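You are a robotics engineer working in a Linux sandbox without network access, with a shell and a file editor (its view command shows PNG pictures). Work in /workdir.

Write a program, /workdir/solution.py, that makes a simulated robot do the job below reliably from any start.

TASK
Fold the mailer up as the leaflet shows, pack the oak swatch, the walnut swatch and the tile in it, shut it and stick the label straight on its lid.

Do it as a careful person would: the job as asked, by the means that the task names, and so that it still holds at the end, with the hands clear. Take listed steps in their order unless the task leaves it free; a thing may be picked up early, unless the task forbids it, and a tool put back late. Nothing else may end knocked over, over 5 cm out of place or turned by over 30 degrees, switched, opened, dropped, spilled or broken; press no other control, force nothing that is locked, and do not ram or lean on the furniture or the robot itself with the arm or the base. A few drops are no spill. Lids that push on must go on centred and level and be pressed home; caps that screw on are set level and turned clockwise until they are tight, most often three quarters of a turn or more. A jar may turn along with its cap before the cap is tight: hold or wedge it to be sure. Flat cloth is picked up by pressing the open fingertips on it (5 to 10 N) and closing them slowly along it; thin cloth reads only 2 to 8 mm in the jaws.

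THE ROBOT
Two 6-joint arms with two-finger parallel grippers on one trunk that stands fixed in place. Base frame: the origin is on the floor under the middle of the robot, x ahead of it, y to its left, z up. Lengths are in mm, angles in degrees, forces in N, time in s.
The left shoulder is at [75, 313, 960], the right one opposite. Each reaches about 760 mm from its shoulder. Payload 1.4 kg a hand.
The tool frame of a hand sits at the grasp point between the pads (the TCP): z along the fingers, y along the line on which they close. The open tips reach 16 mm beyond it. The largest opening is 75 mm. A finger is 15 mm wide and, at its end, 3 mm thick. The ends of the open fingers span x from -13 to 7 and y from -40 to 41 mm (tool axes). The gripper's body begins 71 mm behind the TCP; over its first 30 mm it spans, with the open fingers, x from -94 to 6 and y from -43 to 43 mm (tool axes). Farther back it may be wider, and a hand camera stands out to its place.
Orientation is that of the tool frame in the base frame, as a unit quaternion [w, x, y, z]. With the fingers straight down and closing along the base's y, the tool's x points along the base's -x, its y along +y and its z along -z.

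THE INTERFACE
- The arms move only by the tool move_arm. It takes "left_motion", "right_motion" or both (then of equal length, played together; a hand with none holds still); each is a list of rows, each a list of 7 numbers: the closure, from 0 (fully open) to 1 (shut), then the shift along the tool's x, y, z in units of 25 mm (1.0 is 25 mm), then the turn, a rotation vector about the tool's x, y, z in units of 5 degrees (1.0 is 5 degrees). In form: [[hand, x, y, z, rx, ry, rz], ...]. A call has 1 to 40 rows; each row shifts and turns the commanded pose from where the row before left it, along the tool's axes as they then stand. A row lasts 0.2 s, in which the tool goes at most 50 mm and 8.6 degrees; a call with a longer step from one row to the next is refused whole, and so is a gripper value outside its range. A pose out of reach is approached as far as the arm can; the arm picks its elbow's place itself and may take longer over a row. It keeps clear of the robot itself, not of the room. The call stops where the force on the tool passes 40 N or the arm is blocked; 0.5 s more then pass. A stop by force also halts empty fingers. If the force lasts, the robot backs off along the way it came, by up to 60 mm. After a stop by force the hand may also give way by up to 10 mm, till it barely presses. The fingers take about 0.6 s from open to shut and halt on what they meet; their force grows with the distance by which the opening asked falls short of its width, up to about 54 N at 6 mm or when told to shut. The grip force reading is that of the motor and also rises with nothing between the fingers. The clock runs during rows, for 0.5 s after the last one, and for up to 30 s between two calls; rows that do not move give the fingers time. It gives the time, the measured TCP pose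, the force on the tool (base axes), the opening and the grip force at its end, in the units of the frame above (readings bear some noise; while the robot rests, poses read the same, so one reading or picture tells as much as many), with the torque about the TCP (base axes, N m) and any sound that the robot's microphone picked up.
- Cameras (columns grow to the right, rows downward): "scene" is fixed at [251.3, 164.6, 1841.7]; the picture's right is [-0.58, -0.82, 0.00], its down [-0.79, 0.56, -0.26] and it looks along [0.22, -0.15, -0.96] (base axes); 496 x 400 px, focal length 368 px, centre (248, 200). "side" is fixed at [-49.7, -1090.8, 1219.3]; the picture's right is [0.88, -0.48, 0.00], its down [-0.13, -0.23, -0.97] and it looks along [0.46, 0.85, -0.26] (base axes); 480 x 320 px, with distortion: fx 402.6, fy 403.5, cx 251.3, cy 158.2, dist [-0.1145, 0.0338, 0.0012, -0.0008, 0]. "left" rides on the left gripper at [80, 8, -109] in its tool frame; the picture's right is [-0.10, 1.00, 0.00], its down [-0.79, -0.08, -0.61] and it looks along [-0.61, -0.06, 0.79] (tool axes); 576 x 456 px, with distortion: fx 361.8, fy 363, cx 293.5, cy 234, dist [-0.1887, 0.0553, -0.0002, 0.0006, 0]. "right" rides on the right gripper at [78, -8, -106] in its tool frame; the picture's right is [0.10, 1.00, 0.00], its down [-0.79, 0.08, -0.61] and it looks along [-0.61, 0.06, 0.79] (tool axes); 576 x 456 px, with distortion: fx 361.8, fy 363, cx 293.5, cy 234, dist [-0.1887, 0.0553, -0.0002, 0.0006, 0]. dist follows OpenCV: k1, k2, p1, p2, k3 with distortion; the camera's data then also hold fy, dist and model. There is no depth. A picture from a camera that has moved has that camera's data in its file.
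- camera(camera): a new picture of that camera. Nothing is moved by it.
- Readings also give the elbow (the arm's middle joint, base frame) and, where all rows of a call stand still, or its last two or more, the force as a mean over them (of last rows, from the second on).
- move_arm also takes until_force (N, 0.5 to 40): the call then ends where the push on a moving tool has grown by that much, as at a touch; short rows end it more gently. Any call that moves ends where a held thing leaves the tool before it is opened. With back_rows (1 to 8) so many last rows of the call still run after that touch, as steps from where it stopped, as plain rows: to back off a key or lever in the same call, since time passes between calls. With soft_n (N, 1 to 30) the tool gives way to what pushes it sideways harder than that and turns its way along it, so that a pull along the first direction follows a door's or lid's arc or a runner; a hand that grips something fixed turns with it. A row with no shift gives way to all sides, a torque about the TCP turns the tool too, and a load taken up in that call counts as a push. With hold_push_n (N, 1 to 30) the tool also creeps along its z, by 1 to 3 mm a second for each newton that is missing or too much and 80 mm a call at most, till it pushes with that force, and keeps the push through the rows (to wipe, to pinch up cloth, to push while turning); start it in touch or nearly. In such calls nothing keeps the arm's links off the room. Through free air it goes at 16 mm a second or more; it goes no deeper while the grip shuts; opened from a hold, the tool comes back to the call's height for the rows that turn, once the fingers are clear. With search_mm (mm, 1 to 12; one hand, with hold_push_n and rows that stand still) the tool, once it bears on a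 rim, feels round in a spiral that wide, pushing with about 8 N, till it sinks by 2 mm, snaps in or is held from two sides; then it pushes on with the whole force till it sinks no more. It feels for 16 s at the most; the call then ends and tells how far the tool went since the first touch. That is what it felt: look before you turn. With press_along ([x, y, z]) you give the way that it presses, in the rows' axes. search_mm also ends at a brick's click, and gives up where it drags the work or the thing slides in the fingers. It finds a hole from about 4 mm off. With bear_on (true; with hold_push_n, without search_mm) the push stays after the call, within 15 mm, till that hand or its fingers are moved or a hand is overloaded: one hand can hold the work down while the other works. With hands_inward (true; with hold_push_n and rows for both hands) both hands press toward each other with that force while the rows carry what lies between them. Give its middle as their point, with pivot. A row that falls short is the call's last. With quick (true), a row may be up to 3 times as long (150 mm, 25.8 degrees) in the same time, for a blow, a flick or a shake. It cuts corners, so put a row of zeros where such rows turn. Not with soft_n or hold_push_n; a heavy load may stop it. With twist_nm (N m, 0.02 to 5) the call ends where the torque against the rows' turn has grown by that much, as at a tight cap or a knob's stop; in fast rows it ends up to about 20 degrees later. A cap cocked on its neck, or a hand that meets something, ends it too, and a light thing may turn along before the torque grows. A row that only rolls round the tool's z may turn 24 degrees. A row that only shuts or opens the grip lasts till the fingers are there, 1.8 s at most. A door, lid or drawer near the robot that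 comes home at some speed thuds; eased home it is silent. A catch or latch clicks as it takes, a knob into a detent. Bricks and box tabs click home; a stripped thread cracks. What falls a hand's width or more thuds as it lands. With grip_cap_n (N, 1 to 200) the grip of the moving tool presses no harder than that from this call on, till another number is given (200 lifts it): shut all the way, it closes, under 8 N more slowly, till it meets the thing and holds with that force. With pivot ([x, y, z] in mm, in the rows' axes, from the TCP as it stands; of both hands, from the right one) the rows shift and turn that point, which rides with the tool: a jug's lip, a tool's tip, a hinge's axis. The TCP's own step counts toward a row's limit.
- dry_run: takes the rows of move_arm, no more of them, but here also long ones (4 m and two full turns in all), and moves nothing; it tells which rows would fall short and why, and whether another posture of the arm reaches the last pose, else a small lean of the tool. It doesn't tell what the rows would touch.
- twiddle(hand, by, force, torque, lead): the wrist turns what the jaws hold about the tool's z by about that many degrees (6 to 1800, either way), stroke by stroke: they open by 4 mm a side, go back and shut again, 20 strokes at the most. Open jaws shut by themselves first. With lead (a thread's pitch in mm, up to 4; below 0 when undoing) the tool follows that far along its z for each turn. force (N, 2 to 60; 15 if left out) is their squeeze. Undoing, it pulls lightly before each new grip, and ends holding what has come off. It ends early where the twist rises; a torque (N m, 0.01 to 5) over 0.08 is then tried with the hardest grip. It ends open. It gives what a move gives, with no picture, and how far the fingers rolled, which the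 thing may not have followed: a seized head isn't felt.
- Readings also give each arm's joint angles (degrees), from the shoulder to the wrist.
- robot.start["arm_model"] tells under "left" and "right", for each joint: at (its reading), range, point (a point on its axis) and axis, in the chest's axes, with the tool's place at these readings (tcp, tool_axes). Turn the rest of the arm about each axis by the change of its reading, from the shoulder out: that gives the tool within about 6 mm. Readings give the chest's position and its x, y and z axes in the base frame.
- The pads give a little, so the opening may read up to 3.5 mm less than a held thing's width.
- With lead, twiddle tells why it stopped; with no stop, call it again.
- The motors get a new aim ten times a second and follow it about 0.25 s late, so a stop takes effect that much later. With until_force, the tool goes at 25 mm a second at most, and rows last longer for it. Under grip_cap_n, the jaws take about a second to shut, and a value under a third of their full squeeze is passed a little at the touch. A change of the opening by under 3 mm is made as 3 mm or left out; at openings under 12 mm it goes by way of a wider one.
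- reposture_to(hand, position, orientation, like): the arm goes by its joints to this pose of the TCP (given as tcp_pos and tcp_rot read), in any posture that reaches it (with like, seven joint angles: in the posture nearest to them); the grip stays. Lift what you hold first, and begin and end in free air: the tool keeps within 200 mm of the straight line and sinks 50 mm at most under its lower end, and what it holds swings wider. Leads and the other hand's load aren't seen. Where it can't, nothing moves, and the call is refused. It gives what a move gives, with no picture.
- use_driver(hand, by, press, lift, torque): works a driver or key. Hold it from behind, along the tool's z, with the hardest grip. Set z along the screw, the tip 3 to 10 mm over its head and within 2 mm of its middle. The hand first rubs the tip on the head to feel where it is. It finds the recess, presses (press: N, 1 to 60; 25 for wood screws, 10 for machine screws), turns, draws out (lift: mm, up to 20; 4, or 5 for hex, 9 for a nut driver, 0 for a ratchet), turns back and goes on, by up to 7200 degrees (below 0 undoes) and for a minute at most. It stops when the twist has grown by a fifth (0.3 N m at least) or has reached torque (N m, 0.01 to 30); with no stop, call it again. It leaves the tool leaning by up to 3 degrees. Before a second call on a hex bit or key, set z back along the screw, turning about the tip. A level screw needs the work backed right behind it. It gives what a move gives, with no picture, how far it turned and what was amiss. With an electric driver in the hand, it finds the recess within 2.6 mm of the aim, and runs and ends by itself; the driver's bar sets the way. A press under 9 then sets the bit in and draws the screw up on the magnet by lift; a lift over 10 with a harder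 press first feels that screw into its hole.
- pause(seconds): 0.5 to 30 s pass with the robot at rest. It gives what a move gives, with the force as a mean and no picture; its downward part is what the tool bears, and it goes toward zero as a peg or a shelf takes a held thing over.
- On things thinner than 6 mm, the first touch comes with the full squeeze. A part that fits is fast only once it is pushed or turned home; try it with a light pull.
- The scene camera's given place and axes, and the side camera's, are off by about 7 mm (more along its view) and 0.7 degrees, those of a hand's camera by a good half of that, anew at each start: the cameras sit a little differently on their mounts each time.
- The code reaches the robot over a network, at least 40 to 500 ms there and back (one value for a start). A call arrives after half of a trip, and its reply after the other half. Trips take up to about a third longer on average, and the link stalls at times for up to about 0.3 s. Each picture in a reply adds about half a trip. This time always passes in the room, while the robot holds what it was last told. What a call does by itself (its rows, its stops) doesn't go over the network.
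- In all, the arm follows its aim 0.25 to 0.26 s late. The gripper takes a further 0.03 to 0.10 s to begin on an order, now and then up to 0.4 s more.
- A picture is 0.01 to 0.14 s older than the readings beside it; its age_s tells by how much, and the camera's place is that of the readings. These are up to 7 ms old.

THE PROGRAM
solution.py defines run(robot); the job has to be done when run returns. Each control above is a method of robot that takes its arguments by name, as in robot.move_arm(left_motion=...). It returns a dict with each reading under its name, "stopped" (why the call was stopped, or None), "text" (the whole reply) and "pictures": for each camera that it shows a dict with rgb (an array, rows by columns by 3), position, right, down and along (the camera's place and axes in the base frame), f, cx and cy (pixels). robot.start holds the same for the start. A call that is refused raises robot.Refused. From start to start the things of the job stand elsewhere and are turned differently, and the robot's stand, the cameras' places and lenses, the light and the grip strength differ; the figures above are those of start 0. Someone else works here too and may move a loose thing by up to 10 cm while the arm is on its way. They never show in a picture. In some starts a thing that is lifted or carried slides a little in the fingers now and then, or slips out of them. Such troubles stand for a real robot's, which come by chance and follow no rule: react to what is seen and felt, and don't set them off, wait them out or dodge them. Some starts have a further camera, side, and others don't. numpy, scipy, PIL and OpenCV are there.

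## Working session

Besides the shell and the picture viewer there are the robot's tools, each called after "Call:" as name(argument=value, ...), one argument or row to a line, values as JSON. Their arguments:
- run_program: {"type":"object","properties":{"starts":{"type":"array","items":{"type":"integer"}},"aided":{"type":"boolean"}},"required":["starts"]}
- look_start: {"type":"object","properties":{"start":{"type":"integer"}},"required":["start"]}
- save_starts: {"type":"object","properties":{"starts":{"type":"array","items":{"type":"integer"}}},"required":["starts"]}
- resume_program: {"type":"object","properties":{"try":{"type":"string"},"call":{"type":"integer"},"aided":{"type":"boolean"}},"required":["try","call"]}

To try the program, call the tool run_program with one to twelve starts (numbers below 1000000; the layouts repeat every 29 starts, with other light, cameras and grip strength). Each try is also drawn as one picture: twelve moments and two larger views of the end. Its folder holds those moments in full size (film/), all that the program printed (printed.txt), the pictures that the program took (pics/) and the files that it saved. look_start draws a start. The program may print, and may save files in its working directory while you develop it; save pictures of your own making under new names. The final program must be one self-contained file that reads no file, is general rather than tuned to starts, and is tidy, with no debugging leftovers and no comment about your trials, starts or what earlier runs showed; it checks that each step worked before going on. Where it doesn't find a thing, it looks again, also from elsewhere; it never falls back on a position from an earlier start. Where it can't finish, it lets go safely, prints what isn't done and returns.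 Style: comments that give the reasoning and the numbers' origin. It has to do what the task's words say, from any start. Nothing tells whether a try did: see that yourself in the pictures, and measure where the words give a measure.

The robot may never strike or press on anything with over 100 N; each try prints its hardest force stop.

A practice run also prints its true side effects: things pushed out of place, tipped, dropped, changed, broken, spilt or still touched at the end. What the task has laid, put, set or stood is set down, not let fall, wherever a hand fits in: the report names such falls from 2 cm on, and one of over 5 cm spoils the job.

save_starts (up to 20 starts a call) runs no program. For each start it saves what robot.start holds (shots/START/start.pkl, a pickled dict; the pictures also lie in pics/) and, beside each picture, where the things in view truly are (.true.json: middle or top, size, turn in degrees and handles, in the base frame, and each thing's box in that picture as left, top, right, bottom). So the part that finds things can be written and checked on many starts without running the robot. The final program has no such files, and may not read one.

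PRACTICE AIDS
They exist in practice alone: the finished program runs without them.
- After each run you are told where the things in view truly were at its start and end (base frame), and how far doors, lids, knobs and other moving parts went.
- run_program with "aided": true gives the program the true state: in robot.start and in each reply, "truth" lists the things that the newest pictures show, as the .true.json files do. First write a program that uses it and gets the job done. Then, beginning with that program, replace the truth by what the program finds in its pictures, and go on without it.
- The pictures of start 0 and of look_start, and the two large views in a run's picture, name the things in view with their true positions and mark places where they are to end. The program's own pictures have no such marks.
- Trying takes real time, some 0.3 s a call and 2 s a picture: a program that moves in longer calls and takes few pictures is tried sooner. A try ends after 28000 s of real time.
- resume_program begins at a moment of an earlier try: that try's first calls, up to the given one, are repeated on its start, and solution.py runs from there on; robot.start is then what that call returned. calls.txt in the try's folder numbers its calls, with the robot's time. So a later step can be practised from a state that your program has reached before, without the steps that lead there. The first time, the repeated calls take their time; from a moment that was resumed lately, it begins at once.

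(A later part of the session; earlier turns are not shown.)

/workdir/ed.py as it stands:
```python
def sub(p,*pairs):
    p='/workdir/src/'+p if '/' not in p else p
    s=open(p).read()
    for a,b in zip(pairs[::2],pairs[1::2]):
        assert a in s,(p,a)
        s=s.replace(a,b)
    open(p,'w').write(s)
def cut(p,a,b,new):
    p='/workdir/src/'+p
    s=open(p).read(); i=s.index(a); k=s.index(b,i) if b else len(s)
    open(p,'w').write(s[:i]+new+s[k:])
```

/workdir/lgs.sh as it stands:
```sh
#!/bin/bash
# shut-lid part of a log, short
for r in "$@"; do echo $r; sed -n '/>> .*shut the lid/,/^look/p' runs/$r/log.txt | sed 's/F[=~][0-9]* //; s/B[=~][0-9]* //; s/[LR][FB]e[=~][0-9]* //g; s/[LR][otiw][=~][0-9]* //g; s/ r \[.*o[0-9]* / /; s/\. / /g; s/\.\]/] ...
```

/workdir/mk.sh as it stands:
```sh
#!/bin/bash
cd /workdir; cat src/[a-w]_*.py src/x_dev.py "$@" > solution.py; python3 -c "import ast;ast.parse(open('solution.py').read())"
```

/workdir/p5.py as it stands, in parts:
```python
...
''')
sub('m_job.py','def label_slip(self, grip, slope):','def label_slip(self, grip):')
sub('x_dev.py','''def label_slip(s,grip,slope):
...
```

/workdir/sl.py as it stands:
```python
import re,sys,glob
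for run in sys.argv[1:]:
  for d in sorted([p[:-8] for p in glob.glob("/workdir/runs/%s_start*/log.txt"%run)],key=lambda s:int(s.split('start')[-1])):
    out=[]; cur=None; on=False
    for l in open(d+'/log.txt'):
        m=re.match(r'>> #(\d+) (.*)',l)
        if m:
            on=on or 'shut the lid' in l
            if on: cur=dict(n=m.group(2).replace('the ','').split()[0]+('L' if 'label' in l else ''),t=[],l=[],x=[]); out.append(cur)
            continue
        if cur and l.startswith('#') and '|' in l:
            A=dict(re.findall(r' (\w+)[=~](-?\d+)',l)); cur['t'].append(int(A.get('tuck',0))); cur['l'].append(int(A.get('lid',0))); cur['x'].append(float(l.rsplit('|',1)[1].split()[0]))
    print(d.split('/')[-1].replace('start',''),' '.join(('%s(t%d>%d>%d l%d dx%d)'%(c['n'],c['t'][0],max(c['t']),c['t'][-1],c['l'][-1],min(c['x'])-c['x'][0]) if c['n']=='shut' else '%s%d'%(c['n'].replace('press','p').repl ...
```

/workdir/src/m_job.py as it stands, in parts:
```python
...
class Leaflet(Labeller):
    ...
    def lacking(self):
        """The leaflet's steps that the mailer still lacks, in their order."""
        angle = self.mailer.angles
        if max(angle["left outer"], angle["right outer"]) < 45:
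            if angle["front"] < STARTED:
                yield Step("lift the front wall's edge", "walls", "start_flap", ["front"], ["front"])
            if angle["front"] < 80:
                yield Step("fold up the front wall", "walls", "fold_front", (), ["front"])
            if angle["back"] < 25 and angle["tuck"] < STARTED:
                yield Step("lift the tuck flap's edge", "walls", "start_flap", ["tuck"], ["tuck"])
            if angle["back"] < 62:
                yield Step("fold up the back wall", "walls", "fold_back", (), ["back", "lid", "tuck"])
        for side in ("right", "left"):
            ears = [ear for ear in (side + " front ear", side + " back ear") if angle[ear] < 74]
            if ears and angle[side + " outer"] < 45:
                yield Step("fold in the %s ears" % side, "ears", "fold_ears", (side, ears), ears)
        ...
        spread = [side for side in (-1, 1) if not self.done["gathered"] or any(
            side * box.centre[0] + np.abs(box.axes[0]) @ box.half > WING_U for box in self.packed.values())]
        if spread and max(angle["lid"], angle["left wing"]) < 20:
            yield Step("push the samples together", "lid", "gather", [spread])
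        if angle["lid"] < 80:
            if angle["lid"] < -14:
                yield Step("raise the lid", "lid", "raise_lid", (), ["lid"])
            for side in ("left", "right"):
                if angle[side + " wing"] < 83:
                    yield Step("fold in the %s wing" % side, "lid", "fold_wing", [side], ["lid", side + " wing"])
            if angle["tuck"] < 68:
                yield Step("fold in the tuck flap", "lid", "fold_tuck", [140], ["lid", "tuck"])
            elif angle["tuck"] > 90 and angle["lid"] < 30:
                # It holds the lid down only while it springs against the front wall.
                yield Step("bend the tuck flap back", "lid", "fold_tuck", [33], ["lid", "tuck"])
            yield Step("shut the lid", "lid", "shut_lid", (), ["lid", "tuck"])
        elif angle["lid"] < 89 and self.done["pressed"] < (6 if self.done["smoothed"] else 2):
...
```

View /tmp/m.png

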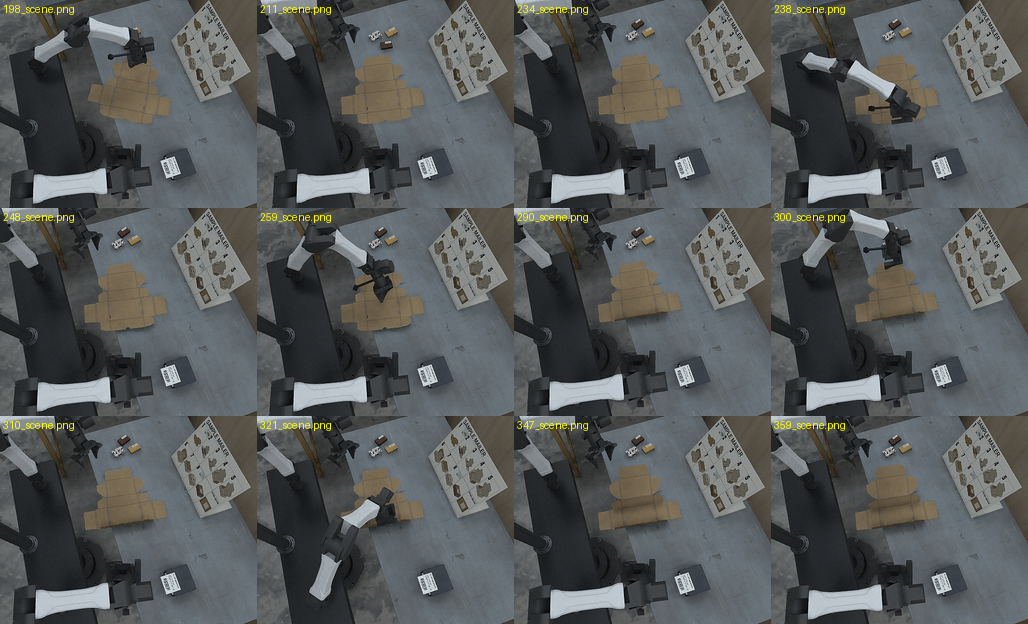

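```bash
cd /workdir; python3 - <<'E'
from ed import *
sub('m_job.py','''            if angle["front"] < 80:
                yield''','''            # Once the back wall stands, it is in the way of a second try; the side walls will draw both upright.
            if angle["front"] < (80 if angle["back"] < 25 else 62):
                yield''','''                if angle[side + " wing"] < 83:''','''                if angle[side + " wing"] < (83 if angle["tuck"] < 45 else 78):''')
E
./mk.sh; cat lg5.sh
```

```text
#!/bin/bash
# only the steps with something flagged
./lg4.sh $1 | python3 -c "
import sys,re
for l in sys.stdin:
    if l.startswith('== 0') and ';' not in l: print(l.strip(),end=': '); continue
    P=[p.strip() for p in l.split(';')]; seen=set(); out=[]
    for p in P:
        name=re.sub(r'^#\d+ ','',p); name=' '.join(w for w in name.split()[:3] if not re.search(r'[=<\[\d]',w))
        rep=name in seen and name not in('slide','carry') and not name.startswith('set'); seen.add(name)
        p=re.sub(r'<(til|oak|wal|tuck)[-+\[][^>]*>','',p); q=re.sub(r'<([owt]\[[^]]*\] ?)+>','',p)
        if rep or '<' in q and 'laid' not in q or 'laid' in q and 'press label' in q or 'FAILED' in q or 'DONE' in q or 'slip [' in q or 'home' in q or re.search(r'F\d+[lr]',q): out.append(re.sub(r' +',' ',q)[:150])
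    print('; '.join(out))
"
```

Call:
run_program(
  starts=[2010,2015,2016,2017,2018,2019,2020,2021],
  aided=true,
)

```text
start 2010: the program ran to its end; ended at 1926 s after 893 calls; force stops 1, the hardest at 40 N; side effects: none; picture: runs/100_start2010/film.png
truly, at the start (base frame, mm): mailer middle [488.0, -27.0, 741.0], turned -120.0 degrees; oak swatch middle [575.0, 254.0, 748.0], turned 124.0 degrees; mailer inside top [491.0, -29.0, 743.0], turned -120.0 degrees; walnut swatch middle [573.0, 358.0, 748.0], turned 172.0 degrees; tile middle [481.0, 295.0, 748.0], turned -107.0 degrees; label middle [529.0, -373.0, 815.0], turned -91.0 degrees; label feeder middle [577.0, -374.0, 777.0], turned -91.0 degrees; mailer right inner wall middle [390.0, -195.0, 741.0], turned to 0.0 degrees (shut 90.0, open 0.0); mailer right wall top middle [408.0, -165.0, 741.0], turned to 0.0 degrees (shut 90.0, open 0.0); mailer right back ear middle [505.0, -170.0, 741.0], turned to 0.0 degrees (shut 90.0, open 0.0); mailer right outer wall middle [425.0, -135.0, 741.0], turned to -0.0 degrees (shut 90.0, open 0.0); mailer right lid wing middle [586.0, -206.0, 741.0], turned to 0.0 degrees (shut 90.0, open 0.0)
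truly, at the end (base frame, mm): mailer middle [402.0, 12.0, 741.0], turned -87.0 degrees; oak swatch middle [402.0, 62.0, 751.0], turned -177.0 degrees; mailer inside top [406.0, 13.0, 743.0], turned -87.0 degrees; walnut swatch middle [411.0, -33.0, 751.0], turned -176.0 degrees; tile middle [406.0, 13.0, 751.0], turned -176.0 degrees; label middle [403.0, -7.0, 804.0], turned -87.0 degrees; mailer left wall top middle [398.0, 103.0, 805.0], turned to 83.4 degrees (shut 90.0, open 0.0); mailer left front ear middle [366.0, 101.0, 772.0], turned to 89.5 degrees (shut 90.0, open 0.0); mailer left outer wall middle [398.0, 106.0, 773.0], turned to 89.6 degrees (shut 90.0, open 0.0); mailer right wall top middle [406.0, -78.0, 805.0], turned to 88.5 degrees (shut 90.0, open 0.0); mailer left lid wing middle [399.0, 94.0, 779.0], turned to 91.4 degrees (shut 90.0, open 0.0); mailer left inner wall middle [398.0, 99.0, 774.0], turned to 95.9 degrees (shut 90.0, open 0.0); mailer left back ear middle [429.0, 104.0, 771.0], turned to 89.5 degrees (shut 90.0, open 0.0); mailer right front ear middle [374.0, -79.0, 772.0], turned to 89.5 degrees (shut 90.0, open 0.0); mailer right outer wall middle [406.0, -81.0, 773.0], turned to 89.6 degrees (shut 90.0, open 0.0); mailer right inner wall middle [406.0, -74.0, 774.0], turned to 90.9 degrees (shut 90.0, open 0.0)
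truly, parts that move: mailer right inner wall turns from 90 (shut) to 0 (open) degrees: 0 at the start, 0 to 109.4 on the way, 90.9 at the end; mailer right wall top turns from 90 (shut) to 0 (open) degrees: 0 at the start, -0.4 to 99.5 on the way, 88.5 at the end; mailer right back ear turns from 90 (shut) to 0 (open) degrees: 0 at the start, -8.4 to 147.5 on the way, 89.5 at the end; mailer right outer wall turns from 90 (shut) to 0 (open) degrees: -0 at the start, -6.8 to 90.4 on the way, 89.6 at the end; mailer right lid wing turns from 90 (shut) to 0 (open) degrees: 0 at the start, -2 to 160.9 on the way, 94.2 at the end; mailer left front ear turns from 90 (shut) to 0 (open) degrees: -0 at the start, -27.9 to 149.6 on the way, 89.5 at the end; mailer front wall turns from 90 (shut) to 0 (open) degrees: 0 at the start, 0 to 146.7 on the way, 89.3 at the end; mailer left wall top turns from 90 (shut) to 0 (open) degrees: 0 at the start, -0.3 to 99.1 on the way, 83.4 at the end

start 2015: the program ran to its end; ended at 2058 s after 836 calls; force stops 0; side effects: none; picture: runs/100_start2015/film.png
truly, at the start (base frame, mm): mailer middle [390.0, 67.0, 741.0], turned -92.0 degrees; oak swatch middle [427.0, 479.0, 748.0], turned 147.0 degrees; mailer inside top [394.0, 67.0, 743.0], turned -92.0 degrees; walnut swatch middle [499.0, 364.0, 748.0], turned -135.0 degrees; tile middle [622.0, 300.0, 748.0], turned 101.0 degrees; label middle [560.0, -291.0, 815.0], turned -89.0 degrees; mailer right front ear middle [298.0, -44.0, 741.0], turned to -0.0 degrees (shut 90.0, open 0.0); mailer front wall middle [302.0, 71.0, 741.0], turned to -0.0 degrees (shut 90.0, open 0.0); mailer right outer wall middle [385.0, -58.0, 741.0], turned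 to -0.0 degrees (shut 90.0, open 0.0); mailer right wall top middle [383.0, -93.0, 741.0], turned to 0.0 degrees (shut 90.0, open 0.0); mailer right inner wall middle [382.0, -127.0, 741.0], turned to 0.0 degrees (shut 90.0, open 0.0); mailer right back ear middle [472.0, -52.0, 741.0], turned to 0.0 degrees (shut 90.0, open 0.0); mailer left front ear middle [308.0, 185.0, 741.0], turned to -0.0 degrees (shut 90.0, open 0.0); mailer back wall middle [478.0, 63.0, 741.0], turned to -0.0 degrees (shut 90.0, open 0.0); mailer left outer wall middle [395.0, 192.0, 741.0], turned to -0.0 degrees (shut 90.0, open 0.0); mailer left wall top middle [397.0, 227.0, 741.0], turned to 0.0 degrees (shut 90.0, open 0.0)
truly, at the end (base frame, mm): mailer middle [413.0, 13.0, 741.0], turned -91.0 degrees; oak swatch middle [411.0, 67.0, 751.0], turned 179.0 degrees; mailer inside top [417.0, 13.0, 743.0], turned -91.0 degrees; walnut swatch middle [407.0, -29.0, 751.0], turned 176.0 degrees; tile middle [413.0, 17.0, 751.0], turned 176.0 degrees; label middle [411.0, -6.0, 804.0], turned -91.0 degrees; mailer left wall top middle [414.0, 103.0, 805.0], turned to 85.6 degrees (shut 90.0, open 0.0); mailer right wall top middle [411.0, -77.0, 805.0], turned to 89.5 degrees (shut 90.0, open 0.0); mailer left front ear middle [382.0, 104.0, 772.0], turned to 89.5 degrees (shut 90.0, open 0.0); mailer left outer wall middle [414.0, 107.0, 773.0], turned to 89.6 degrees (shut 90.0, open 0.0); mailer left lid wing middle [415.0, 94.0, 779.0], turned to 92.6 degrees (shut 90.0, open 0.0); mailer left inner wall middle [414.0, 100.0, 774.0], turned to 93.8 degrees (shut 90.0, open 0.0); mailer right front ear middle [379.0, -76.0, 772.0], turned to 89.5 degrees (shut 90.0, open 0.0);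 mailer right outer wall middle [411.0, -80.0, 773.0], turned to 89.6 degrees (shut 90.0, open 0.0); mailer right inner wall middle [411.0, -73.0, 774.0], turned to 89.9 degrees (shut 90.0, open 0.0); mailer right lid wing middle [412.0, -68.0, 779.0], turned to 93.2 degrees (shut 90.0, open 0.0)
truly, parts that move: mailer right front ear turns from 90 (shut) to 0 (open) degrees: -0 at the start, -27.1 to 148.6 on the way, 89.5 at the end; mailer front wall turns from 90 (shut) to 0 (open) degrees: -0 at the start, -0 to 146.2 on the way, 89.2 at the end; mailer right outer wall turns from 90 (shut) to 0 (open) degrees: -0 at the start, -8.1 to 90.4 on the way, 89.6 at the end; mailer right wall top turns from 90 (shut) to 0 (open) degrees: 0 at the start, -0.4 to 99.4 on the way, 89.5 at the end; mailer right inner wall turns from 90 (shut) to 0 (open) degrees: 0 at the start, 0 to 106.2 on the way, 89.9 at the end; mailer right back ear turns from 90 (shut) to 0 (open) degrees: 0 at the start, -10.5 to 147.9 on the way, 89.5 at the end; mailer left front ear turns from 90 (shut) to 0 (open) degrees: -0 at the start, -27.1 to 149.5 on the way, 89.5 at the end; mailer back wall turns from 90 (shut) to 0 (open) degrees: -0 at the start, -0.2 to 144 on the way, 91.2 at the end

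start 2016: the program ran to its end; ended at 2081 s after 885 calls; force stops 0; side effects: none; picture: runs/100_start2016/film.png
truly, at the start (base frame, mm): mailer middle [371.0, -40.0, 741.0], turned -61.0 degrees; oak swatch middle [418.0, 350.0, 748.0], turned 59.0 degrees; mailer inside top [374.0, -38.0, 743.0], turned -61.0 degrees; walnut swatch middle [384.0, 219.0, 748.0], turned 112.0 degrees; tile middle [675.0, 314.0, 748.0], turned -98.0 degrees; label middle [463.0, -406.0, 815.0], turned -91.0 degrees; mailer front wall middle [294.0, -82.0, 741.0], turned to 0.0 degrees (shut 90.0, open 0.0); mailer left front ear middle [239.0, 19.0, 741.0], turned to -0.0 degrees (shut 90.0, open 0.0); mailer left inner wall middle [277.0, 130.0, 741.0], turned to 0.0 degrees (shut 90.0, open 0.0); mailer left wall top middle [293.0, 100.0, 741.0], turned to 0.0 degrees (shut 90.0, open 0.0); mailer left back ear middle [391.0, 102.0, 741.0], turned to 0.0 degrees (shut 90.0, open 0.0); mailer left outer wall middle [310.0, 69.0, 741.0], turned to -0.0 degrees (shut 90.0, open 0.0); mailer right front ear middle [350.0, -183.0, 741.0], turned to -0.0 degrees (shut 90.0, open 0.0); mailer left lid wing middle [473.0, 136.0, 741.0], turned to 0.0 degrees (shut 90.0, open 0.0); mailer right outer wall middle [431.0, -150.0, 741.0], turned to -0.0 degrees (shut 90.0, open 0.0); mailer back wall middle [448.0, 3.0, 741.0], turned to -0.0 degrees (shut 90.0, open 0.0)
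truly, at the end (base frame, mm): mailer middle [373.0, 18.0, 741.0], turned -87.0 degrees; oak swatch middle [374.0, 67.0, 751.0], turned 1.0 degrees; mailer inside top [377.0, 18.0, 743.0], turned -87.0 degrees; walnut swatch middle [381.0, -29.0, 751.0], turned -177.0 degrees; tile middle [382.0, 17.0, 751.0], turned -177.0 degrees; label middle [372.0, 0.0, 804.0], turned -87.0 degrees; mailer left wall top middle [369.0, 108.0, 805.0], turned to 89.7 degrees (shut 90.0, open 0.0); mailer left outer wall middle [368.0, 111.0, 773.0], turned to 89.6 degrees (shut 90.0, open 0.0); mailer left front ear middle [337.0, 106.0, 772.0], turned to 89.5 degrees (shut 90.0, open 0.0); mailer left lid wing middle [370.0, 100.0, 779.0], turned to 89.8 degrees (shut 90.0, open 0.0); mailer right wall top middle [377.0, -72.0, 804.0], turned to 90.7 degrees (shut 90.0, open 0.0); mailer left inner wall middle [369.0, 104.0, 774.0], turned to 89.7 degrees (shut 90.0, open 0.0); mailer left back ear middle [399.0, 109.0, 771.0], turned to 89.5 degrees (shut 90.0, open 0.0); mailer right front ear middle [346.0, -74.0, 772.0], turned to 89.5 degrees (shut 90.0, open 0.0); mailer right outer wall middle [377.0, -76.0, 773.0], turned to 89.6 degrees (shut 90.0, open 0.0); mailer right lid wing middle [378.0, -63.0, 779.0], turned to 93.1 degrees (shut 90.0, open 0.0)
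truly, parts that move: mailer front wall turns from 90 (shut) to 0 (open) degrees: 0 at the start, 0 to 147.2 on the way, 89.3 at the end; mailer left front ear turns from 90 (shut) to 0 (open) degrees: -0 at the start, -28.2 to 148.1 on the way, 89.5 at the end; mailer left inner wall turns from 90 (shut) to 0 (open) degrees: 0 at the start, 0 to 109.5 on the way, 89.7 at the end; mailer left wall top turns from 90 (shut) to 0 (open) degrees: 0 at the start, -0.4 to 98.2 on the way, 89.7 at the end; mailer left back ear turns from 90 (shut) to 0 (open) degrees: 0 at the start, -23.3 to 148 on the way, 89.5 at the end; mailer left outer wall turns from 90 (shut) to 0 (open) degrees: -0 at the start, -7.7 to 90.4 on the way, 89.6 at the end; mailer right front ear turns from 90 (shut) to 0 (open) degrees: -0 at the start, -28.2 to 148.7 on the way, 89.5 at the end; mailer left lid wing turns from 90 (shut) to 0 (open) degrees: 0 at the start, -1.9 to 159.4 on the way, 89.8 at the end
Trying to pack the walnut swatch: the walnut swatch has been moved.

start 2017: the program ran to its end; ended at 1764 s after 838 calls; force stops 1, the hardest at 40 N; side effects: none; picture: runs/100_start2017/film.png
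truly, at the start (base frame, mm): mailer middle [474.0, 91.0, 741.0], turned 67.0 degrees; oak swatch middle [505.0, 415.0, 748.0], turned 153.0 degrees; mailer inside top [470.0, 93.0, 743.0], turned 67.0 degrees; walnut swatch middle [369.0, 409.0, 748.0], turned -29.0 degrees; tile middle [648.0, 264.0, 748.0], turned 135.0 degrees; label middle [511.0, -264.0, 815.0], turned -119.0 degrees; mailer right lid wing middle [354.0, 257.0, 741.0], turned to 0.0 degrees (shut 90.0, open 0.0); mailer tuck flap middle [237.0, 192.0, 741.0], turned to -0.0 degrees (shut 90.0, open 0.0); mailer lid middle [313.0, 160.0, 741.0], turned to -0.0 degrees (shut 90.0, open 0.0); mailer right back ear middle [439.0, 231.0, 741.0], turned to 0.0 degrees (shut 90.0, open 0.0); mailer back wall middle [393.0, 126.0, 741.0], turned to -0.0 degrees (shut 90.0, open 0.0); label feeder middle [553.0, -287.0, 777.0], turned -119.0 degrees; mailer left lid wing middle [272.0, 63.0, 741.0], turned to 0.0 degrees (shut 90.0, open 0.0); mailer right outer wall middle [523.0, 206.0, 741.0], turned to -0.0 degrees (shut 90.0, open 0.0); mailer right wall top middle [537.0, 238.0, 741.0], turned to 0.0 degrees (shut 90.0, open 0.0); mailer left back ear middle [349.0, 20.0, 741.0], turned to 0.0 degrees (shut 90.0, open 0.0)
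truly, at the end (base frame, mm): mailer middle [391.0, 8.0, 741.0], turned -91.0 degrees; oak swatch middle [386.0, 59.0, 751.0], turned 179.0 degrees; mailer inside top [395.0, 8.0, 743.0], turned -91.0 degrees; walnut swatch middle [390.0, -37.0, 751.0], turned 0.0 degrees; tile middle [394.0, 10.0, 751.0], turned -179.0 degrees; label middle [390.0, -15.0, 804.0], turned -91.0 degrees; mailer left wall top middle [392.0, 98.0, 805.0], turned to 82.9 degrees (shut 90.0, open 0.0); mailer right wall top middle [390.0, -82.0, 805.0], turned to 87.2 degrees (shut 90.0, open 0.0); mailer left front ear middle [360.0, 99.0, 772.0], turned to 89.5 degrees (shut 90.0, open 0.0); mailer left outer wall middle [392.0, 102.0, 773.0], turned to 89.6 degrees (shut 90.0, open 0.0); mailer left lid wing middle [393.0, 90.0, 779.0], turned to 91.6 degrees (shut 90.0, open 0.0); mailer left inner wall middle [392.0, 95.0, 774.0], turned to 96.4 degrees (shut 90.0, open 0.0); mailer right front ear middle [358.0, -81.0, 772.0], turned to 89.5 degrees (shut 90.0, open 0.0); mailer right outer wall middle [390.0, -85.0, 773.0], turned to 89.6 degrees (shut 90.0, open 0.0); mailer left back ear middle [423.0, 98.0, 771.0], turned to 89.5 degrees (shut 90.0, open 0.0); mailer right inner wall middle [390.0, -78.0, 774.0], turned to 92.1 degrees (shut 90.0, open 0.0)
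truly, parts that move: mailer right lid wing turns from 90 (shut) to 0 (open) degrees: 0 at the start, -2 to 158.2 on the way, 93.6 at the end; mailer tuck flap turns from 90 (shut) to 0 (open) degrees: -0 at the start, -0 to 141.4 on the way, 88.4 at the end; mailer lid turns from 90 (shut) to 0 (open) degrees: -0 at the start, -82.8 to 91.3 on the way, 91.2 at the end; mailer right back ear turns from 90 (shut) to 0 (open) degrees: 0 at the start, -6.5 to 148.8 on the way, 89.5 at the end; mailer back wall turns from 90 (shut) to 0 (open) degrees: -0 at the start, -0.2 to 142.3 on the way, 91.1 at the end; mailer left lid wing turns from 90 (shut) to 0 (open) degrees: 0 at the start, -3.6 to 154.6 on the way, 91.6 at the end; mailer right outer wall turns from 90 (shut) to 0 (open) degrees: -0 at the start, -5.6 to 90.4 on the way, 89.6 at the end; mailer right wall top turns from 90 (shut) to 0 (open) degrees: 0 at the start, -0.4 to 99.6 on the way, 87.2 at the end

start 2018: the program ran to its end; ended at 1895 s after 916 calls; force stops 1, the hardest at 40 N; side effects: none; picture: runs/100_start2018/film.png
truly, at the start (base frame, mm): mailer middle [515.0, 12.0, 741.0], turned 109.0 degrees; oak swatch middle [393.0, 437.0, 748.0], turned 100.0 degrees; mailer inside top [511.0, 11.0, 743.0], turned 109.0 degrees; walnut swatch middle [395.0, 301.0, 748.0], turned 112.0 degrees; tile middle [514.0, 270.0, 748.0], turned -173.0 degrees; label middle [392.0, -387.0, 815.0], turned -114.0 degrees; mailer tuck flap middle [272.0, -73.0, 741.0], turned to -0.0 degrees (shut 90.0, open 0.0); mailer lid middle [350.0, -46.0, 741.0], turned to -0.0 degrees (shut 90.0, open 0.0); mailer left lid wing middle [385.0, -145.0, 741.0], turned to 0.0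 degrees (shut 90.0, open 0.0); mailer back wall middle [432.0, -17.0, 741.0], turned to -0.0 degrees (shut 90.0, open 0.0); mailer left back ear middle [471.0, -125.0, 741.0], turned to 0.0 degrees (shut 90.0, open 0.0); mailer right lid wing middle [315.0, 53.0, 741.0], turned to 0.0 degrees (shut 90.0, open 0.0); mailer right back ear middle [395.0, 92.0, 741.0], turned to 0.0 degrees (shut 90.0, open 0.0); mailer left outer wall middle [556.0, -106.0, 741.0], turned to -0.0 degrees (shut 90.0, open 0.0); mailer left wall top middle [568.0, -139.0, 741.0], turned to 0.0 degrees (shut 90.0, open 0.0); mailer left inner wall middle [579.0, -171.0, 741.0], turned to 0.0 degrees (shut 90.0, open 0.0)
truly, at the end (base frame, mm): mailer middle [402.0, 6.0, 741.0], turned -87.0 degrees; oak swatch middle [401.0, 57.0, 751.0], turned 3.0 degrees; mailer inside top [406.0, 7.0, 743.0], turned -87.0 degrees; walnut swatch middle [401.0, -36.0, 751.0], turned -180.0 degrees; tile middle [406.0, 10.0, 751.0], turned -180.0 degrees; label middle [403.0, -14.0, 804.0], turned -87.0 degrees; mailer left wall top middle [398.0, 96.0, 805.0], turned to 83.8 degrees (shut 90.0, open 0.0); mailer right wall top middle [407.0, -84.0, 805.0], turned to 83.6 degrees (shut 90.0, open 0.0); label feeder middle [436.0, -407.0, 777.0], turned -114.0 degrees; mailer left front ear middle [366.0, 95.0, 772.0], turned to 89.5 degrees (shut 90.0, open 0.0); mailer left outer wall middle [398.0, 100.0, 773.0], turned to 89.6 degrees (shut 90.0, open 0.0); mailer left inner wall middle [398.0, 93.0, 774.0], turned to 95.5 degrees (shut 90.0, open 0.0); mailer right front ear middle [375.0, -85.0, 772.0], turned to 89.5 degrees (shut 90.0, open 0.0); mailer left lid wing middle [399.0, 87.0,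 779.0], turned to 94.2 degrees (shut 90.0, open 0.0); mailer right outer wall middle [407.0, -87.0, 773.0], turned to 89.6 degrees (shut 90.0, open 0.0); mailer left back ear middle [429.0, 98.0, 771.0], turned to 89.5 degrees (shut 90.0, open 0.0)
truly, parts that move: mailer tuck flap turns from 90 (shut) to 0 (open) degrees: -0 at the start, -0 to 142.5 on the way, 88.4 at the end; mailer lid turns from 90 (shut) to 0 (open) degrees: -0 at the start, -84.4 to 91.3 on the way, 91.2 at the end; mailer left lid wing turns from 90 (shut) to 0 (open) degrees: 0 at the start, -1.6 to 159 on the way, 94.2 at the end; mailer back wall turns from 90 (shut) to 0 (open) degrees: -0 at the start, -0.1 to 145.1 on the way, 91.1 at the end; mailer left back ear turns from 90 (shut) to 0 (open) degrees: 0 at the start, -23.9 to 148.4 on the way, 89.5 at the end; mailer right lid wing turns from 90 (shut) to 0 (open) degrees: 0 at the start, -2.1 to 161.8 on the way, 93.7 at the end; mailer right back ear turns from 90 (shut) to 0 (open) degrees: 0 at the start, -14.8 to 147.3 on the way, 89.5 at the end; mailer left outer wall turns from 90 (shut) to 0 (open) degrees: -0 at the start, -7.6 to 90.4 on the way, 89.6 at the end

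start 2019: the program ran to its end; ended at 2069 s after 962 calls; force stops 2, the hardest at 40 N; side effects: none; picture: runs/100_start2019/film.png
truly, at the start (base frame, mm): mailer middle [403.0, 96.0, 741.0], turned -92.0 degrees; oak swatch middle [387.0, 402.0, 748.0], turned 39.0 degrees; mailer inside top [407.0, 96.0, 743.0], turned -92.0 degrees; walnut swatch middle [523.0, 285.0, 748.0], turned 89.0 degrees; tile middle [630.0, 418.0, 748.0], turned 97.0 degrees; label middle [402.0, -348.0, 815.0], turned -53.0 degrees; mailer right front ear middle [312.0, -16.0, 741.0], turned to -0.0 degrees (shut 90.0, open 0.0); mailer right wall top middle [397.0, -63.0, 741.0], turned to 0.0 degrees (shut 90.0, open 0.0); mailer right outer wall middle [399.0, -29.0, 741.0], turned to -0.0 degrees (shut 90.0, open 0.0); mailer right inner wall middle [396.0, -98.0, 741.0], turned to 0.0 degrees (shut 90.0, open 0.0); mailer left front ear middle [320.0, 214.0, 741.0], turned to -0.0 degrees (shut 90.0, open 0.0); mailer front wall middle [315.0, 99.0, 741.0], turned to -0.0 degrees (shut 90.0, open 0.0); mailer left inner wall middle [410.0, 290.0, 741.0], turned to 0.0 degrees (shut 90.0, open 0.0); mailer left wall top middle [409.0, 256.0, 741.0], turned to 0.0 degrees (shut 90.0, open 0.0); mailer left outer wall middle [407.0, 221.0, 741.0], turned to -0.0 degrees (shut 90.0, open 0.0); mailer right back ear middle [486.0, -22.0, 741.0], turned to 0.0 degrees (shut 90.0, open 0.0)
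truly, at the end (base frame, mm): mailer middle [389.0, 14.0, 741.0], turned -87.0 degrees; oak swatch middle [392.0, 64.0, 751.0], turned 2.0 degrees; mailer inside top [393.0, 15.0, 743.0], turned -87.0 degrees; walnut swatch middle [374.0, -30.0, 751.0], turned -178.0 degrees; tile middle [394.0, 17.0, 751.0], turned 1.0 degrees; label middle [402.0, -348.0, 815.0], turned -53.0 degrees; label feeder middle [440.0, -319.0, 777.0], turned -53.0 degrees; mailer left wall top middle [385.0, 104.0, 805.0], turned to 89.6 degrees (shut 90.0, open 0.0); mailer left lid wing middle [384.0, 95.0, 793.0], turned to 92.9 degrees (shut 90.0, open 0.0); mailer right wall top middle [393.0, -76.0, 805.0], turned to 90.0 degrees (shut 90.0, open 0.0); mailer left front ear middle [353.0, 103.0, 772.0], turned to 89.5 degrees (shut 90.0, open 0.0); mailer left outer wall middle [385.0, 108.0, 773.0], turned to 89.6 degrees (shut 90.0, open 0.0); mailer left inner wall middle [385.0, 101.0, 774.0], turned to 89.7 degrees (shut 90.0, open 0.0); mailer left back ear middle [417.0, 106.0, 772.0], turned to 89.5 degrees (shut 90.0, open 0.0); mailer right lid wing middle [391.0, -66.0, 793.0], turned to 94.0 degrees (shut 90.0, open 0.0); mailer right front ear middle [362.0, -77.0, 772.0], turned to 89.5 degrees (shut 90.0, open 0.0)
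truly, parts that move: mailer right front ear turns from 90 (shut) to 0 (open) degrees: -0 at the start, -32.1 to 148.6 on the way, 89.5 at the end; mailer right wall top turns from 90 (shut) to 0 (open) degrees: 0 at the start, -0.4 to 99.5 on the way, 90 at the end; mailer right outer wall turns from 90 (shut) to 0 (open) degrees: -0 at the start, -6 to 90.4 on the way, 89.6 at the end; mailer right inner wall turns from 90 (shut) to 0 (open) degrees: 0 at the start, 0 to 104 on the way, 89.4 at the end; mailer left front ear turns from 90 (shut) to 0 (open) degrees: -0 at the start, -32.1 to 148.8 on the way, 89.5 at the end; mailer front wall turns from 90 (shut) to 0 (open) degrees: -0 at the start, -0 to 148 on the way, 89.5 at the end; mailer left inner wall turns from 90 (shut) to 0 (open) degrees: 0 at the start, 0 to 102.5 on the way, 89.7 at the end; mailer left wall top turns from 90 (shut) to 0 (open) degrees: 0 at the start, -0.5 to 99 on the way, 89.6 at the end

start 2020: the program ran to its end; ended at 2129 s after 912 calls; force stops 1, the hardest at 40 N; side effects: none; picture: runs/100_start2020/film.png
truly, at the start (base frame, mm): mailer middle [522.0, -180.0, 741.0], turned 116.0 degrees; oak swatch middle [438.0, 378.0, 748.0], turned 52.0 degrees; mailer inside top [518.0, -182.0, 743.0], turned 116.0 degrees; walnut swatch middle [510.0, 253.0, 748.0], turned 30.0 degrees; tile middle [693.0, 138.0, 748.0], turned 113.0 degrees; label middle [461.0, -503.0, 815.0], turned -106.0 degrees; mailer right lid wing middle [318.0, -163.0, 741.0], turned to 0.0 degrees (shut 90.0, open 0.0); mailer lid middle [365.0, -257.0, 741.0], turned to -0.0 degrees (shut 90.0, open 0.0); mailer tuck flap middle [291.0, -294.0, 741.0], turned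 to -0.0 degrees (shut 90.0, open 0.0); mailer back wall middle [442.0, -219.0, 741.0], turned to -0.0 degrees (shut 90.0, open 0.0); mailer right back ear middle [393.0, -115.0, 741.0], turned to 0.0 degrees (shut 90.0, open 0.0); mailer left lid wing middle [412.0, -352.0, 741.0], turned to 0.0 degrees (shut 90.0, open 0.0); mailer right outer wall middle [466.0, -68.0, 741.0], turned to -0.0 degrees (shut 90.0, open 0.0); mailer left back ear middle [495.0, -321.0, 741.0], turned to 0.0 degrees (shut 90.0, open 0.0); mailer right wall top middle [451.0, -37.0, 741.0], turned to 0.0 degrees (shut 90.0, open 0.0); mailer right inner wall middle [435.0, -6.0, 741.0], turned to 0.0 degrees (shut 90.0, open 0.0)
truly, at the end (base frame, mm): mailer middle [401.0, 21.0, 741.0], turned -90.0 degrees; oak swatch middle [400.0, 70.0, 751.0], turned -1.0 degrees; mailer inside top [405.0, 21.0, 743.0], turned -90.0 degrees; walnut swatch middle [405.0, -26.0, 751.0], turned -1.0 degrees; tile middle [407.0, 19.0, 751.0], turned 179.0 degrees; label middle [396.0, 2.0, 804.0], turned -90.0 degrees; mailer left wall top middle [401.0, 111.0, 805.0], turned to 82.6 degrees (shut 90.0, open 0.0); mailer left front ear middle [369.0, 111.0, 772.0], turned to 89.5 degrees (shut 90.0, open 0.0); mailer left outer wall middle [401.0, 115.0, 773.0], turned to 89.6 degrees (shut 90.0, open 0.0); mailer left lid wing middle [402.0, 102.0, 779.0], turned to 92.7 degrees (shut 90.0, open 0.0); mailer left inner wall middle [401.0, 108.0, 774.0], turned to 96.7 degrees (shut 90.0, open 0.0); mailer right wall top middle [400.0, -69.0, 805.0], turned to 83.6 degrees (shut 90.0, open 0.0); mailer left back ear middle [432.0, 111.0, 771.0], turned to 89.5 degrees (shut 90.0, open 0.0); mailer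 right front ear middle [368.0, -69.0, 772.0], turned to 89.5 degrees (shut 90.0, open 0.0); mailer right outer wall middle [400.0, -72.0, 773.0], turned to 89.6 degrees (shut 90.0, open 0.0); mailer right inner wall middle [400.0, -65.0, 774.0], turned to 95.7 degrees (shut 90.0, open 0.0)
truly, parts that move: mailer right lid wing turns from 90 (shut) to 0 (open) degrees: 0 at the start, -3.5 to 158.3 on the way, 93 at the end; mailer lid turns from 90 (shut) to 0 (open) degrees: -0 at the start, -85.3 to 91.3 on the way, 91.1 at the end; mailer tuck flap turns from 90 (shut) to 0 (open) degrees: -0 at the start, -0 to 141.8 on the way, 88.5 at the end; mailer back wall turns from 90 (shut) to 0 (open) degrees: -0 at the start, -0.1 to 145.6 on the way, 91.1 at the end; mailer right back ear turns from 90 (shut) to 0 (open) degrees: 0 at the start, -12.4 to 148.5 on the way, 89.5 at the end; mailer left lid wing turns from 90 (shut) to 0 (open) degrees: 0 at the start, -2 to 162.3 on the way, 92.7 at the end; mailer right outer wall turns from 90 (shut) to 0 (open) degrees: -0 at the start, -7 to 90.4 on the way, 89.6 at the end; mailer left back ear turns from 90 (shut) to 0 (open) degrees: 0 at the start, -25.3 to 148.9 on the way, 89.5 at the end

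start 2021: the program ran to its end; ended at 1844 s after 843 calls; force stops 3, the hardest at 40 N; side effects: none; picture: runs/100_start2021/film.png
truly, at the start (base frame, mm): mailer middle [401.0, -29.0, 741.0], turned -94.0 degrees; oak swatch middle [449.0, 415.0, 748.0], turned 103.0 degrees; mailer inside top [405.0, -29.0, 743.0], turned -94.0 degrees; walnut swatch middle [531.0, 188.0, 748.0], turned 163.0 degrees; tile middle [554.0, 315.0, 748.0], turned 1.0 degrees; label middle [597.0, -406.0, 815.0], turned -77.0 degrees; mailer right front ear middle [307.0, -137.0, 741.0], turned to -0.0 degrees (shut 90.0, open 0.0); mailer front wall middle [314.0, -23.0, 741.0], turned to -0.0 degrees (shut 90.0, open 0.0); mailer right outer wall middle [393.0, -154.0, 741.0], turned to -0.0 degrees (shut 90.0, open 0.0); mailer right wall top middle [390.0, -188.0, 741.0], turned to 0.0 degrees (shut 90.0, open 0.0); mailer right inner wall middle [388.0, -222.0, 741.0], turned to 0.0 degrees (shut 90.0, open 0.0); mailer right back ear middle [480.0, -150.0, 741.0], turned to 0.0 degrees (shut 90.0, open 0.0); mailer back wall middle [489.0, -35.0, 741.0], turned to -0.0 degrees (shut 90.0, open 0.0); mailer left front ear middle [323.0, 92.0, 741.0], turned to -0.0 degrees (shut 90.0, open 0.0); mailer left outer wall middle [410.0, 96.0, 741.0], turned to -0.0 degrees (shut 90.0, open 0.0); mailer left wall top middle [413.0, 131.0, 741.0], turned to 0.0 degrees (shut 90.0, open 0.0)
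truly, at the end (base frame, mm): mailer middle [400.0, 18.0, 741.0], turned -87.0 degrees; oak swatch middle [397.0, 68.0, 751.0], turned 1.0 degrees; mailer inside top [404.0, 18.0, 743.0], turned -87.0 degrees; walnut swatch middle [404.0, -28.0, 751.0], turned -178.0 degrees; tile middle [402.0, 19.0, 751.0], turned 2.0 degrees; label middle [399.0, -1.0, 804.0], turned -88.0 degrees; mailer left wall top middle [396.0, 108.0, 805.0], turned to 89.7 degrees (shut 90.0, open 0.0); mailer left front ear middle [364.0, 106.0, 772.0], turned to 89.5 degrees (shut 90.0, open 0.0); mailer left outer wall middle [396.0, 111.0, 773.0], turned to 89.6 degrees (shut 90.0, open 0.0); mailer right wall top middle [405.0, -72.0, 805.0], turned to 90.3 degrees (shut 90.0, open 0.0); mailer left lid wing middle [397.0, 99.0, 779.0], turned to 92.3 degrees (shut 90.0, open 0.0); mailer left inner wall middle [396.0, 104.0, 774.0], turned to 89.6 degrees (shut 90.0, open 0.0); mailer left back ear middle [427.0, 109.0, 771.0], turned to 89.5 degrees (shut 90.0, open 0.0); mailer right front ear middle [373.0, -74.0, 772.0], turned to 89.5 degrees (shut 90.0, open 0.0); mailer right outer wall middle [405.0, -76.0, 773.0], turned to 89.6 degrees (shut 90.0, open 0.0); mailer right inner wall middle [404.0, -69.0, 773.0], turned to 89.1 degrees (shut 90.0, open 0.0)
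truly, parts that move: mailer right front ear turns from 90 (shut) to 0 (open) degrees: -0 at the start, -27.9 to 149.3 on the way, 89.5 at the end; mailer front wall turns from 90 (shut) to 0 (open) degrees: -0 at the start, -0 to 147.1 on the way, 89.3 at the end; mailer right outer wall turns from 90 (shut) to 0 (open) degrees: -0 at the start, -5.5 to 90.4 on the way, 89.6 at the end; mailer right wall top turns from 90 (shut) to 0 (open) degrees: 0 at the start, -0.4 to 99.2 on the way, 90.3 at the end; mailer right inner wall turns from 90 (shut) to 0 (open) degrees: 0 at the start, -0.1 to 111.6 on the way, 89.1 at the end; mailer right back ear turns from 90 (shut) to 0 (open) degrees: 0 at the start, -10.6 to 148.2 on the way, 89.5 at the end; mailer back wall turns from 90 (shut) to 0 (open) degrees: -0 at the start, -0.1 to 144.5 on the way, 91.1 at the end; mailer left front ear turns from 90 (shut) to 0 (open) degrees: -0 at the start, -27.9 to 149.6 on the way, 89.5 at the end
```

```bash
cd /workdir; ./lg5.sh 100 | cut -c1-900; python3 sl.py 100; ./lgs.sh 100_start2019 | head -42
```

```text
#470 press right 's tabs home; == slip [-1.2 -0.5 0 ] 1.3 <laid[20 3]0.5>; #846 press label on F868l <laid[20 2]0.7>; == DONE

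== slip [-0.9 -1.9 0 ] 0.3 <laid[19 0]-0.1>; #790 press label on <laid[18 0]-0.3>; == DONE

#527 pack walnut <trouble #529 walnut swatch has been moved> <search ['walnut swatch']>; #547 pack walnut ; == slip [-0.7 -3.2 0 ] 1.9 <laid[17 -1]0.3>; #839 press label on <laid[17 -1]0.1>; == DONE

#115 slide F122r <#124 (right hand): arm was blocked (hand on something outside)> off[20, -7, 7]; == slip [-0.4 -1.9 0 ] 1.0 <laid[21 -1]-0.7>; #792 press label on <laid[21 -1]-0.3>; == DONE

== slip [1.9 -2.7 0 ] 1.3 <laid[20 1]-0.3>; #869 press label on F903l <laid[20 1]0.0>; == DONE

#103 slide F110r ; #166 set oak F169l ; #856 shut lid; #878 shut lid lid=72 tuck=104; #899 shut lid lid=79 tuck=96; #921 shut lid tuck=100; #941 shut lid tuck=96 <FAILED several tries to shut lid came to nothing>

#118 slide F125r off[-3, 10, 9] ; #202 lift front 's edge F=21 ; == slip [-3.7 -5.7 0 ] 1.0 <laid[20 -2]0.5>; #866 press label on <laid[20 -1]0.7>; == DONE

== slip [-0.4 -2 0 ] 0.2 <laid[19 0]-0.6>; #793 press label on F802l F805l F818l <laid[19 0]-0.3>; == DONE

100_2010 shut(t83>138>88 l91 dx-4) y91 pL91
100_2015 shut(t83>137>88 l91 dx-2) y91 pL91
100_2016 shut(t83>142>88 l91 dx-5) y91 pL91
100_2017 shut(t83>141>88 l91 dx-3) y91 pL91
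100_2018 shut(t83>142>88 l91 dx-4) y91 pL91
100_2019 shut(t84>139>99 l77 dx-3) shut(t99>99>99 l78 dx0) shut(t99>102>102 l72 dx0) shut(t102>102>98 l79 dx0) shut(t98>100>100 l76 dx0) shut(t100>100>98 l79 dx0)
100_2020 shut(t83>141>88 l91 dx-2) y91 pL91
100_2021 shut(t83>143>88 l91 dx-4) y91 pL91
100_start2019
>> #822 shut the lid
#824 settled l [ -8 41 209] e[ 1 -1 -1] F[-2 -2 -1] o75 lid=-8 tuck=84 | 385 15 y-88
#825 approach l [ -9 38 160] e[-1 -3 -4] F[ 1 2 -0] o75 lid=-8 tuck=84 | 385 15 y-88
#826 settled l [ -8 42 164] e[1 0 0] F[ 1 -1 -1] o75 lid=-8 tuck=84 | 385 15 y-88
#827 shut_lid l [ -8 9 162] e[ 0 -1 1] F[1 2 0] o75 lid=6 tuck=84 | 385 15 y-88
#829 shut_lid l [ -8 -11 156] e[ 0 -0 3] F[1 3 1] o75 lid=18 tuck=84 | 385 15 y-88
#831 shut_lid l [ -8 -28 142] e[1 1 3] F[2 3 0] o75 lid=31 tuck=84 | 385 15 y-88
#833 shut_lid l [ -7 -38 129] e[1 4 6] F[0 2 1] o75 lid=41 tuck=83 | 385 15 y-88
#835 shut_lid l [ -7 -35 123] e[ 2 -1 6] F[ 0 -1 2] o75 lid=43 tuck=83 | 385 15 y-88
#837 settled l [ -8 -31 115] e[ 0 3 -1] F[-1 0 1] o75 lid=46 tuck=83 | 385 15 y-88
#838 shut_lid l [ -8 -26 113] e[ 0 -1 -3] F[1 0 2] o56 lid=47 tuck=92 | 382 15 y-87
#839 shut_lid l [-11 -16 104] e[-2 -4 -7] F[0 1 1] o26 lid=55 tuck=139 | 386 16 y-88
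#840 shut_lid l [-10 -26 80] e[-2 -2 -4] F[-0 -0 2] o26 lid=73 tuck=137 | 386 16 y-88
#841 shut_lid l [-11 -42 80] e[-3 2 -6] F[-0 0 2] o62 lid=77 tuck=100 | 384 16 y-87
#842 shut_lid l [-10 -48 74] e[-2 6 6] F[-1 -1 10] o75 lid=84 tuck=95 | 384 16 y-87
#843 shut_lid l [ -9 -46 75] e[-1 8 6] F[-1 -2 17] o75 lid=84 tuck=95 | 384 16 y-87
#845 lift_off l [-12 -47 142] e[-3 -2 -3] F[ 2 3 -0] o75 lid=77 tuck=99 | 384 16 y-87
look shut_lid lid=78 tuck=95 | 386 15 0 y273 off [-0.3 -2.2] 0.9
>> #856 shut the lid
#859 settled l [ -9 -59 139] e[-0 0 -0] F[-1 -2 -1] o75 lid=77 tuck=99 | 384 16 y-87
#860 approach l [ -8 -57 96] e[1 3 2] F[ 1 -0 1] o75 lid=77 tuck=99 | 384 16 y-87
#863 settled l [ -8 -59 95] e[0 1 1] F[ 0 0 -1] o75 lid=77 tuck=99 | 384 16 y-87
#864 shut_lid l [-10 -59 78] e[-1 -5 10] F[-1 -2 9] o75 lid=84 tuck=95 | 385 16 y-87
#865 shut_lid l [ -8 -58 78] e[ 0 -4 10] F[-1 -2 15] o75 lid=84 tuck=94 | 385 16 y-87
#867 lift_off l [-11 -61 143] e[-3 -3 -5] F[-3 -3 -1] o75 lid=78 tuck=99 | 385 16 y-87
look shut_lid lid=79 tuck=96 | 386 16 0 y273 off [-0.2 0.5] 0.0
>> #878 shut the lid
#881 settled l [ -8 -60 139] e[ 0 -0 0] F[-1 -2 -0] o75 lid=78 tuck=99 | 385 16 y-87
#882 approach l [ -4 -59 95] e[4 1 2] F[-0 0 1] o75 lid=78 tuck=99 | 385 16 y-87
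#884 settled l [ -8 -61 92] e[ 0 -1 -1] F[-1 -1 0] o75 lid=78 tuck=99 | 385 16 y-87
#885 shut_lid l [-10 -61 78] e[-1 -7 9] F[-2 -2 12] o74 lid=85 tuck=94 | 385 16 y-87
#886 shut_lid l [ -9 -59 78] e[-1 -6 9] F[-1 -3 19] o74 lid=85 tuck=94 | 385 16 y-87
#888 lift_off l [-10 -62 144] e[-1 -4 -4] F[-1 0 -1] o75 lid=72 tuck=102 | 385 16 y-87
look shut_lid lid=72 tuck=104 | 387 15 0 y273 off [0.2 0.9] 0.0
>> #899 shut the lid
#902 settled l [ -7 -56 147] e[1 1 0] F[-0 -1 0] o75 lid=72 tuck=102 | 385 16 y-87
#903 approach l [ -6 -54 104] e[3 3 2] F[-2 -2 0] o75 lid=72 tuck=102 | 385 16 y-87
#906 settled l [ -9 -56 101] e[-0 0 -0] F[ 1 0 -0] o75 lid=72 tuck=102 | 385 16 y-87
#907 shut_lid l [-10 -59 77] e[-1 -6 9] F[-0 -1 8] o74 lid=84 tuck=94 | 385 16 y-87
#908 shut_lid l [ -9 -57 78] e[-1 -3 10] F[-2 -2 14] o74 lid=84 tuck=94 | 385 16 y-87
#910 lift_off l [-10 -60 145] e[-1 -3 -3] F[-1 0 -0] o75 lid=79 tuck=98 | 385 16 y-87
```

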